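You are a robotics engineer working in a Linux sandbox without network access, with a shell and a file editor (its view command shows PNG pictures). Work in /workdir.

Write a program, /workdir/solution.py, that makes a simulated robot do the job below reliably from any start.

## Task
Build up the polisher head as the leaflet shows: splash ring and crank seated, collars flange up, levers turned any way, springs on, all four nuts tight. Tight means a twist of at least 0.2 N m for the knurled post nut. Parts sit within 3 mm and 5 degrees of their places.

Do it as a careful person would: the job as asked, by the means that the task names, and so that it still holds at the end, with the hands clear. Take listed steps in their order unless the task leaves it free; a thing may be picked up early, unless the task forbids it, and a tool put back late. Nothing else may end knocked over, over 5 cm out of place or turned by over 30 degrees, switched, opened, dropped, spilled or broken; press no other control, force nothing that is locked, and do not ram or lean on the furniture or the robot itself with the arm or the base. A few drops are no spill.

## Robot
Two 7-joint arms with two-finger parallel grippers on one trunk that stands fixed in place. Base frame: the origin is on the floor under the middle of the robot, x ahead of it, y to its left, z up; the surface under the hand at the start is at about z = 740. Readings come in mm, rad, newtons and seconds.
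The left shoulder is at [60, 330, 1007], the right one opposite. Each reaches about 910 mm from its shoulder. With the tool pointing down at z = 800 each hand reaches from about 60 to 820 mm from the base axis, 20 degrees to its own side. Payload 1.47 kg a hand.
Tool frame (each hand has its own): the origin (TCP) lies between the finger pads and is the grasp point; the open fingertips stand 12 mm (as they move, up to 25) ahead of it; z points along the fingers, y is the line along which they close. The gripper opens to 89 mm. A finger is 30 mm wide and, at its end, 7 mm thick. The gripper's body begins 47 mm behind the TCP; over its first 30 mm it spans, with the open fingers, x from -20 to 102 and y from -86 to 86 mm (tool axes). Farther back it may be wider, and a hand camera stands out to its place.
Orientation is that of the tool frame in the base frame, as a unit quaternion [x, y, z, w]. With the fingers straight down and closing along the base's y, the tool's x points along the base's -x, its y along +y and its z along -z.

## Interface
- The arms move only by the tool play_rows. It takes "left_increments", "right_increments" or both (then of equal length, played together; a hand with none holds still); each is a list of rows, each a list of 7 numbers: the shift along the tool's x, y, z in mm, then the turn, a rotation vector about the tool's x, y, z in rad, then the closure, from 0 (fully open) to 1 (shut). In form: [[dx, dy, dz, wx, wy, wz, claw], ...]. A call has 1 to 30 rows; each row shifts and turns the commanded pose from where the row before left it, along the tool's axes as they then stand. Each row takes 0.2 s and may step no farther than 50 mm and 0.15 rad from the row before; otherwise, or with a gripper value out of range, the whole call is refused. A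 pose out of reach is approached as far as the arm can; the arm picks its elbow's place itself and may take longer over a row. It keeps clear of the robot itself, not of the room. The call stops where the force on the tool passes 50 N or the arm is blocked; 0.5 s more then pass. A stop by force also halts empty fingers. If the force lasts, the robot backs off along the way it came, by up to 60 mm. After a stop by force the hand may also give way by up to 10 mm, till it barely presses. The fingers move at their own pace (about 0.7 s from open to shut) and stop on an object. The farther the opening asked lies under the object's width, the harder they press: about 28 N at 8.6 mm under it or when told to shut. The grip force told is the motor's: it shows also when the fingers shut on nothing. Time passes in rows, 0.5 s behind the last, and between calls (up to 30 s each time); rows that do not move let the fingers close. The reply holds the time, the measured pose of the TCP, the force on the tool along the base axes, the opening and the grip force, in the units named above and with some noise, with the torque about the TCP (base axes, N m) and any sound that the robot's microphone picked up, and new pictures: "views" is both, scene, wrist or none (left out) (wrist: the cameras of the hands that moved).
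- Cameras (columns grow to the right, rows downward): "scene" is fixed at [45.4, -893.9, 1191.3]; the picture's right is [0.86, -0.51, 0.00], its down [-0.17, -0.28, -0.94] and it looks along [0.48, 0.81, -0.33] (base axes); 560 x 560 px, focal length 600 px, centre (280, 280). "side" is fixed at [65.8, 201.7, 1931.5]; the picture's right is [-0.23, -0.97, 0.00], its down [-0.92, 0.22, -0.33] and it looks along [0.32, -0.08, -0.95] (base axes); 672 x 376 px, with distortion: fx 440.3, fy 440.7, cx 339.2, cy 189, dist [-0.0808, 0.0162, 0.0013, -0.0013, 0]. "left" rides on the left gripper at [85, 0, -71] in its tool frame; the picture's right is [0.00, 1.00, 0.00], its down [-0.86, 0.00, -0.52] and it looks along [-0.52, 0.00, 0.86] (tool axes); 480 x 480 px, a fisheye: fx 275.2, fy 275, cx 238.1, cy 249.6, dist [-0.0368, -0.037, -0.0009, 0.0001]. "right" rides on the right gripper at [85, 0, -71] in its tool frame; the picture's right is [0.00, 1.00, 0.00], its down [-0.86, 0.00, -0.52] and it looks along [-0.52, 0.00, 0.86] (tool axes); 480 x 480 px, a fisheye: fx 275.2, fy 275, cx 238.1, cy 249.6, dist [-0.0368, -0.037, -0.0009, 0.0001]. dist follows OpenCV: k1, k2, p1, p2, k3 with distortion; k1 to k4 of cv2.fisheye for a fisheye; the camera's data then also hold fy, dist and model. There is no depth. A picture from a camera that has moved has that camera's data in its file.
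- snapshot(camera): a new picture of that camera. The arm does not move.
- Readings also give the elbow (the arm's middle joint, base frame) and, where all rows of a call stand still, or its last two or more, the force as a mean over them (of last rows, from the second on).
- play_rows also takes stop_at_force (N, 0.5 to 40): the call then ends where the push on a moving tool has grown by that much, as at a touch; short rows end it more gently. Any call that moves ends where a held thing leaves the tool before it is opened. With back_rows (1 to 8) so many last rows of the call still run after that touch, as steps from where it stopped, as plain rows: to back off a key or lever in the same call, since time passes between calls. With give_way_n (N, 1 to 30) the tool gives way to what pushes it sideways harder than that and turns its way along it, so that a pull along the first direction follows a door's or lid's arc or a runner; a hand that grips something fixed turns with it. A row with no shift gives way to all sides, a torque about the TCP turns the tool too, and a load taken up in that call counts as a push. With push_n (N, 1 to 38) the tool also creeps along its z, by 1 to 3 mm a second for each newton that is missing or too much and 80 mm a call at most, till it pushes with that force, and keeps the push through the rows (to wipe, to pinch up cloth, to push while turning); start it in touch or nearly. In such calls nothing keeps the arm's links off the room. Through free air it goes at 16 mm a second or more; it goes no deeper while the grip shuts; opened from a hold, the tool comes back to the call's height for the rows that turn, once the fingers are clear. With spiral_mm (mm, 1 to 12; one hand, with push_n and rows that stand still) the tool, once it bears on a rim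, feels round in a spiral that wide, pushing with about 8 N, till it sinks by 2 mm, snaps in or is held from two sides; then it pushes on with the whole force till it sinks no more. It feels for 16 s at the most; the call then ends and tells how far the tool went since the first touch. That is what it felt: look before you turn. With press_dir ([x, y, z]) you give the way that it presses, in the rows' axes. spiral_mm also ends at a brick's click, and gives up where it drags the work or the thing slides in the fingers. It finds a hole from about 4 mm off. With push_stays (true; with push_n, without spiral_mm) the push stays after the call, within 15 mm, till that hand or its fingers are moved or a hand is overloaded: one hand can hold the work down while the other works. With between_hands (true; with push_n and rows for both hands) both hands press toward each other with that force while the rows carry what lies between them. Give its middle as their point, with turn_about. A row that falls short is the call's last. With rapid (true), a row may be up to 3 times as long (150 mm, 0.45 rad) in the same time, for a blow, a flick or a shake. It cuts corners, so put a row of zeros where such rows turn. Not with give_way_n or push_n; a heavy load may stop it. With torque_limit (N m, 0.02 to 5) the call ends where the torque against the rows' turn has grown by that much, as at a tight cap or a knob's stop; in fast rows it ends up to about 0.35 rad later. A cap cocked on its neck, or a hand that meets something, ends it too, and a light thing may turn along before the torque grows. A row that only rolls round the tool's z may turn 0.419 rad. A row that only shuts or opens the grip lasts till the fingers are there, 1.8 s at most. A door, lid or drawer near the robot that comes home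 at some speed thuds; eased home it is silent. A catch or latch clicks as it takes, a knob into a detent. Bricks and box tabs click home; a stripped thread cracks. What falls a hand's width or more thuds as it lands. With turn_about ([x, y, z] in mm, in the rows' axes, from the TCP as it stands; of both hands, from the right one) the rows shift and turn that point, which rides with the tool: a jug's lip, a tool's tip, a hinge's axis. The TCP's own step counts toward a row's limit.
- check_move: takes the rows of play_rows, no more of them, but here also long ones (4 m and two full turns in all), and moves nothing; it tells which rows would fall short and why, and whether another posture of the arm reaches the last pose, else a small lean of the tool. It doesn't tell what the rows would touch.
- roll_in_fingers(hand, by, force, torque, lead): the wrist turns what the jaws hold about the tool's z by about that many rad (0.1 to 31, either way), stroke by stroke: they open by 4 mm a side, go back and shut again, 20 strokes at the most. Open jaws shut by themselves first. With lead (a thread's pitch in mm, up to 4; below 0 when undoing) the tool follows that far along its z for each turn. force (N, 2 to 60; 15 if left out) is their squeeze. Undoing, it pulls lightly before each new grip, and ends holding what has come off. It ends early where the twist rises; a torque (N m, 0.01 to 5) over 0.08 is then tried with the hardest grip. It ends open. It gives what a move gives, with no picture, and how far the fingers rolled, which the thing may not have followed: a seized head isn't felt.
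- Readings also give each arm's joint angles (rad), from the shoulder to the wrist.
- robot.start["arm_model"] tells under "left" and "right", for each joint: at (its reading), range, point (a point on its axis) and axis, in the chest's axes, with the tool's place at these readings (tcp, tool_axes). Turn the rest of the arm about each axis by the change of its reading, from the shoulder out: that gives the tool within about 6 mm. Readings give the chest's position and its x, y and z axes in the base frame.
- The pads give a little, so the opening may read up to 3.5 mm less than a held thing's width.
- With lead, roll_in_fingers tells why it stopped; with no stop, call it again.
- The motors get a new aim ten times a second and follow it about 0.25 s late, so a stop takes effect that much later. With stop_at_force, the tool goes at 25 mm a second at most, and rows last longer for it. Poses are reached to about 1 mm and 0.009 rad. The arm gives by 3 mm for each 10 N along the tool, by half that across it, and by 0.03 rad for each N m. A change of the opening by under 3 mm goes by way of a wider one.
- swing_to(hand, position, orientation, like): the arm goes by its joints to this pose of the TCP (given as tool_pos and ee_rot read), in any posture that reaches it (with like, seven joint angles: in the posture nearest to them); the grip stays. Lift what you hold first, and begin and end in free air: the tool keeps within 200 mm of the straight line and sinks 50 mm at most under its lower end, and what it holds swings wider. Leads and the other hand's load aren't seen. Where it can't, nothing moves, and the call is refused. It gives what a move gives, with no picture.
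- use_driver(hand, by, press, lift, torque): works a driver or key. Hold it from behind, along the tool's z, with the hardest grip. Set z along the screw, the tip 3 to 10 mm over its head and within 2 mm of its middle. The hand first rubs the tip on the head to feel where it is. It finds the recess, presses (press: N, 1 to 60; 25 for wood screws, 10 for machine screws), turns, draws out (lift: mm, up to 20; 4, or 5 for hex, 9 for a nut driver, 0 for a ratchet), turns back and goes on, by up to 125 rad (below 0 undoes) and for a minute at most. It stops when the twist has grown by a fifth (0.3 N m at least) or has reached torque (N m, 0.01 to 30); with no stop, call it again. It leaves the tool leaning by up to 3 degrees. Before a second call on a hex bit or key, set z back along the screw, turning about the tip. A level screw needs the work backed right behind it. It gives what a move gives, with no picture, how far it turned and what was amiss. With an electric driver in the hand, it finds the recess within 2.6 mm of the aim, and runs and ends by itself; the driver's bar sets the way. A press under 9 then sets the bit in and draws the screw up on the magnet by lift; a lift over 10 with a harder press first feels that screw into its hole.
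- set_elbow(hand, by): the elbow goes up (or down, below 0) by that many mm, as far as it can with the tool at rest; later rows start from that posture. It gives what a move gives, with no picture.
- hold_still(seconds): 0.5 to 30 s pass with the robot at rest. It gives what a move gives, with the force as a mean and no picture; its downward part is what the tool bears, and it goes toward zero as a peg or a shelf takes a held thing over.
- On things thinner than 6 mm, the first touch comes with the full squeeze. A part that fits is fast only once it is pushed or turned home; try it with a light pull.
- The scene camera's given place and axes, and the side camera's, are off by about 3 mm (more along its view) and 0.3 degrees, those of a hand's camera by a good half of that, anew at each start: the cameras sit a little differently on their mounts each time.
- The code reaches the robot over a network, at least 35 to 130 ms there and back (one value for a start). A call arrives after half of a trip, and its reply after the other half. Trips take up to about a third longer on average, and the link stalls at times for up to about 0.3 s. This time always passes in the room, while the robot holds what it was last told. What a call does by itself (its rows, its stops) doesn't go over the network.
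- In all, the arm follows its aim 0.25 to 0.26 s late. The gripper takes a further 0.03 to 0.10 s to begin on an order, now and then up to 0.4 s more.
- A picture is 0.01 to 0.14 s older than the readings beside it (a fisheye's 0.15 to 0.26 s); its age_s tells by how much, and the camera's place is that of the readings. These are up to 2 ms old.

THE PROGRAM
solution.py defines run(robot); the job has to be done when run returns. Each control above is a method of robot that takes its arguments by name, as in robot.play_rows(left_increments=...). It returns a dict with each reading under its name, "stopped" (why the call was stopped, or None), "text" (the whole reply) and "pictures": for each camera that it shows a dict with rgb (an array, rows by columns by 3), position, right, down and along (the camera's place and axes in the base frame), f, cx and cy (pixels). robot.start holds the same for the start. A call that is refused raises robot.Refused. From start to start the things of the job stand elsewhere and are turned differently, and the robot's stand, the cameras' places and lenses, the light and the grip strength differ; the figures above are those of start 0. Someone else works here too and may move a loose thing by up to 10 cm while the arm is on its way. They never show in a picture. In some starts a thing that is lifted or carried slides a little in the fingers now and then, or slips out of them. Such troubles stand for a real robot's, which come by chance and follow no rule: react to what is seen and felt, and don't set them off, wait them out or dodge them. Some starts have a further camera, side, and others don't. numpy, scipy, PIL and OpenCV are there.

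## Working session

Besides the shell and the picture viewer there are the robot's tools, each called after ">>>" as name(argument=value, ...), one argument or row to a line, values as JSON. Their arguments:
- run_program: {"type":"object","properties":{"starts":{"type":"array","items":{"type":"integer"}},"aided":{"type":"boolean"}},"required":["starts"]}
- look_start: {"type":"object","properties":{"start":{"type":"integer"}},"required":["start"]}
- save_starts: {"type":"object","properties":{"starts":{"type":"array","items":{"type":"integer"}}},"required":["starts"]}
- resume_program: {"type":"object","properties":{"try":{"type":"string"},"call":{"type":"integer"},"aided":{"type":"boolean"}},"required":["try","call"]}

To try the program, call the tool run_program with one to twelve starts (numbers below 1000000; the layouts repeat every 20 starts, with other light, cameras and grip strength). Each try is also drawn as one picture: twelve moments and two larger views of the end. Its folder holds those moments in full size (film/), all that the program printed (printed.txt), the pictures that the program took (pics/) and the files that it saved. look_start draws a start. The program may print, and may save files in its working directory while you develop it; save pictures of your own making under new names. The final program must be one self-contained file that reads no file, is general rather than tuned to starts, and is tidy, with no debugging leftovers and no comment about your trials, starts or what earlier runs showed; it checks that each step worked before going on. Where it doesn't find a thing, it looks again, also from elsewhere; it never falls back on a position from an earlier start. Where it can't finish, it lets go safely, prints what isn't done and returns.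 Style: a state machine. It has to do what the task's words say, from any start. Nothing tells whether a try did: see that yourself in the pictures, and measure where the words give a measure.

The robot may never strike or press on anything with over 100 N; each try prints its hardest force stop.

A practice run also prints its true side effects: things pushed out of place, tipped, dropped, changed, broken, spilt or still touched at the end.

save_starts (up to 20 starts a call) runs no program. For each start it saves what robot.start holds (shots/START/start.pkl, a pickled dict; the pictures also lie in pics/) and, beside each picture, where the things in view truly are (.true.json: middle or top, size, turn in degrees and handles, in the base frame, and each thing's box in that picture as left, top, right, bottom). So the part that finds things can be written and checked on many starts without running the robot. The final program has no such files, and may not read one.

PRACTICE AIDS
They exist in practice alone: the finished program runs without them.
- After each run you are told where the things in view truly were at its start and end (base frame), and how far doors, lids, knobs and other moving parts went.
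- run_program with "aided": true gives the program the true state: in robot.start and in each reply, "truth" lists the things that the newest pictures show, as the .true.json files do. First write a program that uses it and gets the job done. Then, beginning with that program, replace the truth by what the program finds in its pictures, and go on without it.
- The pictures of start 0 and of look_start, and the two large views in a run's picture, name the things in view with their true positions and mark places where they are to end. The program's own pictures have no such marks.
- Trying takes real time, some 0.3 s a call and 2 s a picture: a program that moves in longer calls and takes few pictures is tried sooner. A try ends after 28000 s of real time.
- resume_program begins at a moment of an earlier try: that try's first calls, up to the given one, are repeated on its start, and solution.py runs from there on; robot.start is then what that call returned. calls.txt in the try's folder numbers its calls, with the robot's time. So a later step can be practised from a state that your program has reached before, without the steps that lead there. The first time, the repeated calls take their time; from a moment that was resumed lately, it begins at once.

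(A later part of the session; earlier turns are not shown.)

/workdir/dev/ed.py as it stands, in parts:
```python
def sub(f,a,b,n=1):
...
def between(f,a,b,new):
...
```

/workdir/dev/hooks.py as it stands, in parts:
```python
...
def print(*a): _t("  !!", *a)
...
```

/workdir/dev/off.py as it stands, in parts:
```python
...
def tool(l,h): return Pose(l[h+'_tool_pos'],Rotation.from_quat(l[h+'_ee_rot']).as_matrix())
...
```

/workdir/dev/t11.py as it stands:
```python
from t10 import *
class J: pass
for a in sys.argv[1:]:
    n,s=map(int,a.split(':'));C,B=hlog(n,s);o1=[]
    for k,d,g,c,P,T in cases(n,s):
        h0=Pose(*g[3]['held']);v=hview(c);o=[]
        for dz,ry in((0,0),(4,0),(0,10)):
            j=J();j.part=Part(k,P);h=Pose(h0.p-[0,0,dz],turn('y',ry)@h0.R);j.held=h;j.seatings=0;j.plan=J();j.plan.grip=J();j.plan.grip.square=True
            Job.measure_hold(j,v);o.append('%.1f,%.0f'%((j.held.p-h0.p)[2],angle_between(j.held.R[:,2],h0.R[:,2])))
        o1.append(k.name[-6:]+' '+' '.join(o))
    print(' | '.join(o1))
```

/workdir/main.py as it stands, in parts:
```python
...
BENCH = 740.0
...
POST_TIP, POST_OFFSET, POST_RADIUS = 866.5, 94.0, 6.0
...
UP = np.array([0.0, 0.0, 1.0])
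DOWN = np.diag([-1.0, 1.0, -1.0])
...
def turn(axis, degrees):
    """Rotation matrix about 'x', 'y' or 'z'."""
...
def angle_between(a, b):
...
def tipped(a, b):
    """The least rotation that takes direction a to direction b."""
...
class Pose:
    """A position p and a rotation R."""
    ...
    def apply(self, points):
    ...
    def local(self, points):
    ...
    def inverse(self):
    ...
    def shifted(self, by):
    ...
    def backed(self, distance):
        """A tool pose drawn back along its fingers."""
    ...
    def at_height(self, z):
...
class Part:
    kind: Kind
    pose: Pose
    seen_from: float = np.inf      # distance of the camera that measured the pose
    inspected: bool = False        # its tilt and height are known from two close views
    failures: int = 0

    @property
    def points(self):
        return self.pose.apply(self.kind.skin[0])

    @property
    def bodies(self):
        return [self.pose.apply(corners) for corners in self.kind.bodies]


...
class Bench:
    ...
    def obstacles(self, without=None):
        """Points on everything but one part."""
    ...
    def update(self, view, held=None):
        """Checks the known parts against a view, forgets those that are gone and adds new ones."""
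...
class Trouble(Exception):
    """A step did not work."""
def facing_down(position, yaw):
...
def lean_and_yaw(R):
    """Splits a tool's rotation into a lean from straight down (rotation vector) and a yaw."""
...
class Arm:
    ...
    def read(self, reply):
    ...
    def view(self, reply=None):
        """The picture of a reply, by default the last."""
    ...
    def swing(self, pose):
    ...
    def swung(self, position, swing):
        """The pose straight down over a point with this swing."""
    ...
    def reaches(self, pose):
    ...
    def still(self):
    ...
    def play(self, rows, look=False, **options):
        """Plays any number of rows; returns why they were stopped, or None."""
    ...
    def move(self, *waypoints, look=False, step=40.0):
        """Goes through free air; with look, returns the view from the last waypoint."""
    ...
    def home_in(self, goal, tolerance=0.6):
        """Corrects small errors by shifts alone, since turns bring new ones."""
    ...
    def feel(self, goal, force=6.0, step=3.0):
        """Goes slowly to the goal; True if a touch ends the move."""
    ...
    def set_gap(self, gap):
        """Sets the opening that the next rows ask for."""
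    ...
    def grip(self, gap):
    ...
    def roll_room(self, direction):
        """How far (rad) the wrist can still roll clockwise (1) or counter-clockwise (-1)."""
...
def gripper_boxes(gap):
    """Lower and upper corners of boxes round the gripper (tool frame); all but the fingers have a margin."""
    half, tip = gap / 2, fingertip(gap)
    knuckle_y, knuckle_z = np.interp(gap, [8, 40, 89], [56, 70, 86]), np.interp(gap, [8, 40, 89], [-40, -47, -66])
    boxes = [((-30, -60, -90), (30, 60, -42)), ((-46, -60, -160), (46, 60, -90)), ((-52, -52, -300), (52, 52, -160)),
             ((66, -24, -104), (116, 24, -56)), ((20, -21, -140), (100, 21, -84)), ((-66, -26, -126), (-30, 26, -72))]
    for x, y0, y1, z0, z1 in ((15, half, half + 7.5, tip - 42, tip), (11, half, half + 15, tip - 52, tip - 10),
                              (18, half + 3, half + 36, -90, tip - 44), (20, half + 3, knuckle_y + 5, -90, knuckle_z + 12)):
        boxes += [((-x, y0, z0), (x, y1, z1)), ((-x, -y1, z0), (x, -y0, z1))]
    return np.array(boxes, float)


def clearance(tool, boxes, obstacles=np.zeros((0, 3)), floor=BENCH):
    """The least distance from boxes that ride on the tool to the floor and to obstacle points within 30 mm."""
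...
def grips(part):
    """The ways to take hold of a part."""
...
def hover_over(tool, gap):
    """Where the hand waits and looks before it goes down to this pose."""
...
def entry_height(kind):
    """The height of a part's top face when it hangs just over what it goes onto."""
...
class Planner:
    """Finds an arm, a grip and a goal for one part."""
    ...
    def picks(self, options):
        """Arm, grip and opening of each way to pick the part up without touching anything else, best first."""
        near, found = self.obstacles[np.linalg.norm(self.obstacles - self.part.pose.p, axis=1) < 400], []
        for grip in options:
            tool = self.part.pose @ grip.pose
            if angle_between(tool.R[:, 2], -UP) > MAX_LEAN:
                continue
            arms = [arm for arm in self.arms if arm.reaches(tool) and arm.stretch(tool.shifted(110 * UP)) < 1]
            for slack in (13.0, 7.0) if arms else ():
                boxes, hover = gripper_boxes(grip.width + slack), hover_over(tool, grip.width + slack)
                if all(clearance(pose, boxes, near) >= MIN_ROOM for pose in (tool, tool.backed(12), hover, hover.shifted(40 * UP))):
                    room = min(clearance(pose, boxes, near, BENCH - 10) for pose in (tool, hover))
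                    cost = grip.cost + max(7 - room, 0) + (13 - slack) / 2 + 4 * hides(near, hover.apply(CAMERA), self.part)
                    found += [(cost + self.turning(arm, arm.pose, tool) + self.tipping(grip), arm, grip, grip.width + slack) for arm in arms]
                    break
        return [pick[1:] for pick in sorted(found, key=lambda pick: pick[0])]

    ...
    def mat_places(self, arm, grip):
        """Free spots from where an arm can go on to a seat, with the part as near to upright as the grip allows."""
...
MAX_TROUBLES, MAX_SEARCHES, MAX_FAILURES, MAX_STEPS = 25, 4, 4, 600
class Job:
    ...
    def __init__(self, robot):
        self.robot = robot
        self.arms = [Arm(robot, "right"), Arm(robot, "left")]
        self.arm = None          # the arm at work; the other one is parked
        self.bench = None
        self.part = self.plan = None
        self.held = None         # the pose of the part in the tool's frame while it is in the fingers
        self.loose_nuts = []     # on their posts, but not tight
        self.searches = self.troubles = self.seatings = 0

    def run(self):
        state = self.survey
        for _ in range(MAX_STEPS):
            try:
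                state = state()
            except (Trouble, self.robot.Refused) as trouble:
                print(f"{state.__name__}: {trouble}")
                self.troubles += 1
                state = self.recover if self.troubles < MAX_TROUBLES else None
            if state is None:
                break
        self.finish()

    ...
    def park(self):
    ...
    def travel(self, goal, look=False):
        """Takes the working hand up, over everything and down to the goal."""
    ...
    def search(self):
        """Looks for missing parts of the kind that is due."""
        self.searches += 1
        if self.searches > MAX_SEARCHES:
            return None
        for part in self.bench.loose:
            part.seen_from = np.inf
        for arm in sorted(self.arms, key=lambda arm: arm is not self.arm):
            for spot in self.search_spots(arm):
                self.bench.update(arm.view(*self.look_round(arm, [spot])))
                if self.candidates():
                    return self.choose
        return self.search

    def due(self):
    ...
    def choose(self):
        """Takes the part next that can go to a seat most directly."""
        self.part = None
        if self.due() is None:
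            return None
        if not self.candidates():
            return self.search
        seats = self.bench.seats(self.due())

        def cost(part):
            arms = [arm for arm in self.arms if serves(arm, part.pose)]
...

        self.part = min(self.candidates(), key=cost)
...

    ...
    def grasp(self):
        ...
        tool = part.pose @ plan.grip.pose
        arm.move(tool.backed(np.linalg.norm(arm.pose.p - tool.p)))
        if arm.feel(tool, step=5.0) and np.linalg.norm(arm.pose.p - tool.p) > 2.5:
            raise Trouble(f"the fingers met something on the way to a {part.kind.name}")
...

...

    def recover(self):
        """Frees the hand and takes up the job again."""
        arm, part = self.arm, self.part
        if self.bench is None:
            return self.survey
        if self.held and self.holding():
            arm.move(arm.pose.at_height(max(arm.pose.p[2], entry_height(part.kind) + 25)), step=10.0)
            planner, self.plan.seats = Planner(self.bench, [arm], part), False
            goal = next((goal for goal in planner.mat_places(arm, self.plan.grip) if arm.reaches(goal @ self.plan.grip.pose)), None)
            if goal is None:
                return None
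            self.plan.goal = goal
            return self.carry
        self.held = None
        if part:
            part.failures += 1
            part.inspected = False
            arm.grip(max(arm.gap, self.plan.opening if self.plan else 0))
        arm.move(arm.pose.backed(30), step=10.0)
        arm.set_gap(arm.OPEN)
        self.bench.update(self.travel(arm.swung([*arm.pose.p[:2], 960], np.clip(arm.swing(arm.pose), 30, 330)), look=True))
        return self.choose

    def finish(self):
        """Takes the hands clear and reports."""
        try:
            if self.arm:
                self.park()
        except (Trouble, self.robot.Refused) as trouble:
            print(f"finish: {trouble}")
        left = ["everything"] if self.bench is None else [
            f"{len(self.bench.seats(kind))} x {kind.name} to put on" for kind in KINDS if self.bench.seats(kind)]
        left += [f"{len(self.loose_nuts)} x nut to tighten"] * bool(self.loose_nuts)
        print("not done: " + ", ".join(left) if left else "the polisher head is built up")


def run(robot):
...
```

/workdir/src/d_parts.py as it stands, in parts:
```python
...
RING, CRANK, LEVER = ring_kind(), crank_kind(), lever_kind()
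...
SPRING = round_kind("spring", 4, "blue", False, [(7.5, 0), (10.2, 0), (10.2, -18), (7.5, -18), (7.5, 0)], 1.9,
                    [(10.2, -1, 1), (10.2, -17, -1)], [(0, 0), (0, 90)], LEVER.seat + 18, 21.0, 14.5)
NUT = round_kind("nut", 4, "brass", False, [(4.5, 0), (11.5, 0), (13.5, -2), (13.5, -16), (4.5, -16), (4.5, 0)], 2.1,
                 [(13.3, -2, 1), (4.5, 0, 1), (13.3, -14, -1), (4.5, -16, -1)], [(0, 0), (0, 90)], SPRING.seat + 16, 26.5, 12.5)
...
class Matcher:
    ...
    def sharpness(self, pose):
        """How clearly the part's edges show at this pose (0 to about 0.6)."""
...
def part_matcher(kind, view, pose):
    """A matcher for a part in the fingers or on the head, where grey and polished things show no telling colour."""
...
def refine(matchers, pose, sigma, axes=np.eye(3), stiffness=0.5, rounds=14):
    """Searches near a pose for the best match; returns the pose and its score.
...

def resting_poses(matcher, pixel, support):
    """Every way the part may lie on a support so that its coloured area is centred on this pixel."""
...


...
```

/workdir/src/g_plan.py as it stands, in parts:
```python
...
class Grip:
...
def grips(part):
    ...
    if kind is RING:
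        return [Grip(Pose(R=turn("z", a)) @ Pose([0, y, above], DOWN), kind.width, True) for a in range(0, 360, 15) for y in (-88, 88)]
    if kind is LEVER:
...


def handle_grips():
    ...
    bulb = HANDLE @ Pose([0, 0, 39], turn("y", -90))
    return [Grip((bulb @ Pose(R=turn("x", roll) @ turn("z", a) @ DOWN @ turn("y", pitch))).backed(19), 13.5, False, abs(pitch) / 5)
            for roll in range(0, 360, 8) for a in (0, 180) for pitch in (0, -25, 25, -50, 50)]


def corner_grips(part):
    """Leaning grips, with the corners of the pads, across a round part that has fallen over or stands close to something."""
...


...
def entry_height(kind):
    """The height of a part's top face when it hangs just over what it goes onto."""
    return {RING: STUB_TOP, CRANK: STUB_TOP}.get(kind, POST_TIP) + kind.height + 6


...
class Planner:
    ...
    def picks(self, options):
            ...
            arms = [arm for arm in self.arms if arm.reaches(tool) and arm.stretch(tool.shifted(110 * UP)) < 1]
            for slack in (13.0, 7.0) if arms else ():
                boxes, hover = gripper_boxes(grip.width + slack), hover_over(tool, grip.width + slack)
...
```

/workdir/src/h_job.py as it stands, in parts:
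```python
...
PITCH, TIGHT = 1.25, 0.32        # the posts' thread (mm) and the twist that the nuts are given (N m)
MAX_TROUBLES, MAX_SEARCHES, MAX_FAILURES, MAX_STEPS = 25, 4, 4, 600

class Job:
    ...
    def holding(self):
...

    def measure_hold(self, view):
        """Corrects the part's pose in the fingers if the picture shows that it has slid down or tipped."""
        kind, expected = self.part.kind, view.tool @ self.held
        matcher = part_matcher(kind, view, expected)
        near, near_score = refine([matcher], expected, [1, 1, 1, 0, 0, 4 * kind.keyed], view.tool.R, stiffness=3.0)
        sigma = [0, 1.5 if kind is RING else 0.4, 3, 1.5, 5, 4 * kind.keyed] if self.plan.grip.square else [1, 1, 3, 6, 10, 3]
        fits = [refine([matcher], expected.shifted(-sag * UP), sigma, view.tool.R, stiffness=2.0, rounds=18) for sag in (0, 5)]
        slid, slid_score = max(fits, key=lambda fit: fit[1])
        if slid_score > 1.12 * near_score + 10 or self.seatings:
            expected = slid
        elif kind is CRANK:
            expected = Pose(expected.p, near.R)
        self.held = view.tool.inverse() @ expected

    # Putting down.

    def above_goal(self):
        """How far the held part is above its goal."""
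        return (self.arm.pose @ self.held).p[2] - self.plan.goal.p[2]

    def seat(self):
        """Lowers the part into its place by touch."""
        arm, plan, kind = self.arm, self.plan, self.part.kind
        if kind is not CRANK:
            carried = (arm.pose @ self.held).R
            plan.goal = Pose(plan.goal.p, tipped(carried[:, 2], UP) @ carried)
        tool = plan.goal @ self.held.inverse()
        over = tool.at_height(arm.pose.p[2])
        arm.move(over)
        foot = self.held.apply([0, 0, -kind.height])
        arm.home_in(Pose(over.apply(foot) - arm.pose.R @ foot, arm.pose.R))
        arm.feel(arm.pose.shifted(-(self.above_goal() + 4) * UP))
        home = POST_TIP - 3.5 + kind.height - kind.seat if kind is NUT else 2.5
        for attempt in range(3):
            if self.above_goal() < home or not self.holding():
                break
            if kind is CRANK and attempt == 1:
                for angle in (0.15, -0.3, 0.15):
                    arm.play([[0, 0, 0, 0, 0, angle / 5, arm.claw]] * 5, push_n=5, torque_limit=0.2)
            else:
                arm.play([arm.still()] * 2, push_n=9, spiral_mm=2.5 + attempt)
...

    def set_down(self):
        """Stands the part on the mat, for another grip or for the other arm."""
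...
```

```bash
cd /workdir/dev; python - <<'E'
from ed import *
H='h_job.py';D='d_parts.py';B='e_bench.py';G='g_plan.py'
between(G,"    return [Grip((bulb @ Pose(R","def corner_grips",'''    return [Grip(bulb @ Pose(R=turn("x", roll) @ turn("z", a) @ DOWN @ turn("y", pitch)) @ Pose([aside, 0, -19]), 13.5, False,
                 abs(pitch) / 5 + abs(aside) / 2)
            for roll in range(0, 360, 8) for a in (0, 180) for pitch in (0, -25, 25, -50, 50) for aside in (0, -9, 9)]


''')
sub(G,"for slack in (13.0, 7.0) if arms else ():","for slack in (13.0, 8.0, 5.0) if arms else ():")
sub(G,"for y in (-88, 88)]","for y in (-86.3, 86.3)]")
sub(G,"+ kind.height + 6\n","+ kind.height + 12\n")
between(H,"    def measure_hold(self","    def set_down(self",'''    def measure_hold(self, view):
        """Corrects the part's pose in the fingers if the picture shows that it has slid down or tipped."""
        kind, expected, axes = self.part.kind, view.tool @ self.held, view.tool.R
        matcher = part_matcher(kind, view, expected)
        near, near_score = refine([matcher], expected, [0.4, 0.4, 0.4, 0, 0, 5 * kind.keyed], axes, stiffness=3.0)
        sigma = [0, 0.4, 3, 1.5, 5 * (kind not in (SPRING, NUT)), 5 * kind.keyed] if self.plan.grip.square else [1, 1, 3, 6, 10, 3]
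        fits = [refine([matcher], expected.shifted(-sag * UP), sigma, axes, stiffness=2.0, rounds=18) for sag in (0, 5)]
        slid, slid_score = max(fits, key=lambda fit: fit[1])
        if slid_score > 1.15 * near_score + 10 or self.seatings:
            expected = slid
        elif kind is CRANK:
            expected = Pose(expected.p, near.R)
        self.held = view.tool.inverse() @ expected

    # Putting down.

    def above_goal(self):
        """How far the held part is above its goal."""
        return (self.arm.pose @ self.held).p[2] - self.plan.goal.p[2]

    def is_down(self):
        """Whether the held part is so far into its place that nothing can hold it up any more."""
        return self.above_goal() < {RING: 3.0, CRANK: 3.0, NUT: THREAD_RUN + 3.0}.get(self.part.kind, 8.0)

    def seat(self):
        """Lowers the part into its place by touch."""
        arm, plan, kind = self.arm, self.plan, self.part.kind
        if kind is not CRANK:
            carried = (arm.pose @ self.held).R
            plan.goal = Pose(plan.goal.p, tipped(carried[:, 2], UP) @ carried)
        start, over = arm.pose, (plan.goal @ self.held.inverse()).at_height(arm.pose.p[2])
        arm.move(over)
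        foot = self.held.apply([0, 0, -kind.height])
        arm.home_in(Pose(over.apply(foot) - arm.pose.R @ foot, arm.pose.R))
        arm.feel(arm.pose.shifted(-(self.above_goal() + 4) * UP))
        for attempt in range(3):
            if self.is_down() or not self.holding():
                break
            arm.play([arm.still()] * 2, push_n=9, spiral_mm=2.5 + 1.2 * attempt)
            for angle in np.multiply((1, -2, 1), 0.08 + 0.06 * attempt) if kind is CRANK else ():
                if not self.is_down():
                    arm.play([[0, 0, 0, 0, 0, angle / 12, arm.claw]] * 12, push_n=8, torque_limit=0.15)
        if not self.holding():
            raise Trouble(f"the {kind.name} slipped")
        if not self.is_down():
            self.seatings += 1
            if self.seatings > 2:
                raise Trouble(f"the {kind.name} does not go into its place")
            arm.move(arm.pose.at_height(start.p[2]), step=5.0)
            return self.carry
        self.part.pose = plan.goal
        return self.run_down if kind is NUT else self.let_go

    def run_down(self):
        """Spins the nut down its thread with long strokes of the wrist."""
        arm, turned = self.arm, 0.0
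        top, self.held = arm.pose.p[2], None
        while turned < 60:
            before, height = arm.wrist, top - min(turned * PITCH / (2 * np.pi), THREAD_RUN)
            if turned:
                arm.roll(-arm.roll_room(-1))
                arm.move(facing_down([*self.part.pose.p[:2], height], lean_and_yaw(arm.pose.R)[1]))
                arm.grip(0)
                before = arm.wrist
                if not self.holding():
                    raise Trouble("the nut did not stay on its post")
            angle = max(arm.roll_room(1), 0.1)
            stopped = arm.roll(angle, angle * PITCH / (2 * np.pi) + (turned < 6), torque_limit=0.25)
            turned += abs(arm.wrist - before) + 0.01
            arm.grip(self.plan.opening)
            if stopped and turned > 25:
                break
        return self.tighten

    def tighten(self):
        arm = self.arm
        for _ in range(4):
            arm.read(self.robot.roll_in_fingers(hand=arm.name, by=6, force=25, torque=TIGHT, lead=PITCH))
            if "torque asked" in (arm.reply["stopped"] or ""):
                return self.let_go
        self.loose_nuts.append(self.part)
        return self.let_go

    def let_go(self):
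        """Opens the fingers, draws back and sees, or else feels, that the part stays in its place."""
        arm, part = self.arm, self.part
        arm.grip(self.plan.opening)
        self.held, down = None, arm.pose
        clear = down.at_height(max(down.p[2] + 30, POST_TIP + 40 if part.kind.count == 4 else 0))
        if not shows(arm.move(clear, step=15.0, look=True), part):
            arm.feel(down, step=5.0)
            arm.grip(0)
            there = self.holding() and arm.pose.p[2] < down.p[2] + 3
            arm.grip(self.plan.opening)
            arm.move(clear, step=15.0)
            if not there:
                raise Trouble(f"the {part.kind.name} did not stay in its place")
        self.bench.placed.append(part)
        print(f"the {part.kind.name} is in place")
        self.searches = 0
        return self.choose

''')
sub(H,"            before, height = arm.wrist, top - min(turned * PITCH / (2 * np.pi), THREAD_RUN)\n            if turned:\n","            if turned:\n                height = top - min(turned * PITCH / (2 * np.pi), THREAD_RUN)\n")
sub(H,"                before = arm.wrist\n","")
sub(H,"            angle = max(arm.roll_room(1), 0.1)\n","            angle, before = max(arm.roll_room(1), 0.1), arm.wrist\n")
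sub(H,"MAX_TROUBLES, MAX_SEARCHES","THREAD_RUN = 7.0                 # how far a nut goes down from where its thread takes\nMAX_TROUBLES, MAX_SEARCHES")
sub(D,"def resting_poses(",'''def shows(view, part):
    """Whether the view shows a part on the head where it should be."""
    matcher = part_matcher(part.kind, view, part.pose)
    fits = [refine([matcher], part.pose.shifted(rise * UP), [0.5, 0.5, 1.5, 0, 0, 4 * part.kind.keyed], stiffness=1.0, rounds=8)
            for rise in (0, 6, 12)]
    pose, _ = max(fits, key=lambda fit: fit[1])
    return abs(pose.p[2] - part.pose.p[2]) < 3.5 and matcher.sharpness(pose) > 0.15


def resting_poses(''')
E
sh build.sh; python t11.py 13:0 13:4; python t13.py | head -5
```

```text
h ring 2.7,2 2.7,2 2.7,2 | crank 0.0,0 1.0,1 1.0,1 | collar 0.0,0 -0.7,1 -0.8,1 | collar 0.0,0 -0.6,1 -0.7,1 | collar 0.0,0 0.7,1 0.7,0 | collar -0.0,0 -0.4,0 -0.4,1 | lever -0.0,0 -0.3,1 -0.3,1 | lever -1.6,6 -1.6,6 -1.6,6 | lever 0.0,0 -0.2,1 -0.1,1 | lever 0.0,0 -0.5,1 -0.6,1 | spring -0.0,0 -4.0,0 -0.0,10 | spring 0.0,0 2.8,0 0.0,10 | spring 0.0,0 -4.0,0 0.0,10
h ring 2.6,2 2.6,2 2.6,2 | h ring 1.8,2 1.8,2 1.8,2 | crank 0.0,0 -0.4,1 -0.4,1 | collar 0.0,0 0.6,1 0.6,1 | collar 0.0,0 -0.7,1 -0.7,0 | collar 0.0,0 -0.4,1 -0.4,0 | collar 0.0,0 0.1,0 0.1,0 | lever 0.0,0 -0.4,0 -0.4,1 | lever 0.0,0 0.0,1 0.0,2 | lever 0.1,6 0.1,6 0.0,10 | lever 0.0,0 1.3,3 -0.3,2 | lever 0.0,0 0.7,2 0.7,2 | spring 0.0,0 -4.0,0 0.0,10 | spring 0.0,0 -4.0,0 0.0,10 | spring 0.0,0 -4.0,0 0.0,10 | spring 0.0,0 -4.0,0 0.0,10 | nut 0.0,0 0.1,2 0.0,10
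[ 467.95 -189.31  760.87] [array([ 478.27, -424.78]), array([ 477.94, -354.78]), array([ 477.62, -284.78]), array([ 477.3 , -214.78])]
0
(0.894684587071982, array([ 0.32, -0.07, -0.95]), array([0.95, 0.1 , 0.31]), False)
(0.8946845870718754, array([ 0.32, -0.07, -0.95]), array([-0.95, -0.1 , -0.31]), False)
(0.5060569130503509, array([-0.12,  0.03, -0.99]), array([-0.99, -0.06,  0.12]), False)
```

```bash
cd /workdir/dev; cat >> t13.py <<'E'
out=[]
for g in grips(p):
    t=p.pose@g.pose
    if angle_between(t.R[:,2],-UP)<56:
        bx=gripper_boxes(g.width+5);q=t.local(pl.obstacles);dd=np.linalg.norm(np.maximum(np.abs(q[:,None]-bx.mean(1))-np.ptp(bx,axis=1)/2,0),axis=2);i,j=np.unravel_index(dd.argmin(),dd.shape)
        hv=hover_over(t,g.width+5)
        out.append((round(dd.min(),1),j,pl.obstacles[i],t.R[:,2],[round(clearance(x,bx,pl.obstacles),1) for x in (t,t.backed(12),hv,hv.shifted(40*UP))],[round(a.swing(t)) for a in arms]))
for x in sorted(out,key=lambda x:-x[0])[:12:2]: print(*x)
E
python t13.py | tail -6
```

```text
0.9 8 [ 472.68 -212.87  768.  ] [ 0.32 -0.07 -0.95] [0.9, 6.3, 18.3, 43.5] [194, 236]
0.5 8 [ 472.68 -212.87  768.  ] [-0.12  0.03 -0.99] [0.5, 4.2, 12.7, 27.1] [196, 236]
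0.4 6 [ 467.61 -200.71  752.  ] [ 0.68  0.06 -0.73] [0.4, 6.5, 9.9, 23.4] [197, 234]
0.1 6 [ 456.08 -200.76  752.  ] [ 0.32 -0.07 -0.95] [0.1, 6.3, 19.0, 52.8] [195, 237]
0.0 1 [418.75 -68.88 786.  ] [-0.02 -0.81 -0.59] [-5.0, 0.0, 0.0, 23.0] [194, 238]
0.0 1 [430.54 -68.87 786.  ] [-0.02 -0.81 -0.59] [-6.1, 0.0, 0.0, 14.1] [194, 237]
```

```bash
cd /workdir/dev; python - <<'E'
from ed import *
H='h_job.py';D='d_parts.py';B='e_bench.py';G='g_plan.py';F='f_arm.py'
sub(F,"(11, half, half + 15, tip - 52, tip - 10),","(9.5, half, half + 14.2, tip - 52, tip - 11),")
sub(D,"    failures: int = 0\n","    failures: float = 0.0\n    bad_grips: tuple = ()          # rotations of the tool with which it could not be picked up\n")
sub(G,"                    found += [(cost","                    cost += sum(8 for R in self.part.bad_grips if np.trace(R.T @ tool.R) > 2.85)\n                    found += [(cost")
sub(H,"state = self.recover if self.troubles < MAX_TROUBLES else None","state = self.recover if self.troubles < MAX_TROUBLES + 4 else None")
sub(H,"        if self.due() is None:\n            return None","        if self.due() is None or self.troubles >= MAX_TROUBLES:\n            return None")
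sub(H,"            part.seen_from = np.inf\n        for arm","            part.seen_from, part.failures = np.inf, min(part.failures, MAX_FAILURES - 2)\n        for arm")
sub(H,"        arm.move(tool.backed(np.linalg.norm(arm.pose.p - tool.p)))\n","        part.bad_grips += (tool.R,)\n        arm.move(tool.backed(np.linalg.norm(arm.pose.p - tool.p)))\n")
sub(H,"        self.seatings = 0\n        arm.move","        self.seatings, part.bad_grips = 0, ()\n        arm.move")
between(H,"    def recover(self):","        left = [",'''    def recover(self):
        """Frees the hand and takes up the job again."""
        arm, part = self.arm, self.part
        if self.bench is None:
            return self.survey
        arm.play([arm.still()] * 3)
        if self.held and self.holding():
            arm.move(arm.pose.at_height(max(arm.pose.p[2], entry_height(part.kind) + 20)), step=10.0)
            places = Planner(self.bench, self.arms, part).mat_places(arm, self.plan.grip)
            self.plan.seats = False
            self.plan.goal = next((goal for goal in places if arm.reaches(goal @ self.plan.grip.pose)), None)
            return self.plan.goal and self.carry
        self.held = None
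        if part:
            part.failures += 1
            part.inspected = False
        if arm.pose.p[2] < POST_TIP + 40:
            arm.grip(max(arm.gap, self.plan.opening if self.plan else 0))
            arm.move(hover_over(arm.pose, arm.gap), step=10.0)
        self.travel(arm.pose.at_height(max(arm.pose.p[2], 930)))
        arm.set_gap(arm.OPEN)
        self.bench.update(self.travel(arm.swung([*arm.pose.p[:2], 960], np.clip(arm.swing(arm.pose), 30, 330)), look=True))
        return self.choose

    def finish(self):
        """Puts down what is still held, takes the hands clear and reports."""
        arm = self.arm
        try:
            if self.held and self.holding():
                arm.feel(arm.pose.at_height(BENCH + 25))
                arm.grip(self.plan.opening)
                self.held = None
            self.park()
        except (Trouble, self.robot.Refused) as trouble:
            print(f"finish: {trouble}")
''')
E
sh build.sh; python t13.py | head -4; cd ..; python -m pyflakes main.py 2>&1 | head
```

```text
[ 467.95 -189.31  760.87] [array([ 478.27, -424.78]), array([ 477.94, -354.78]), array([ 477.62, -284.78]), array([ 477.3 , -214.78])]
6
left 21.5 [-0.12  0.03 -0.99] [ 0.07 -0.83 -0.56] <main.Pose object at 0x7f31a4174650>
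right 21.5 [-0.12  0.03 -0.99] [ 0.07 -0.83 -0.56] <main.Pose object at 0x7f31a4174770>
python3.13: No module named pyflakes
```

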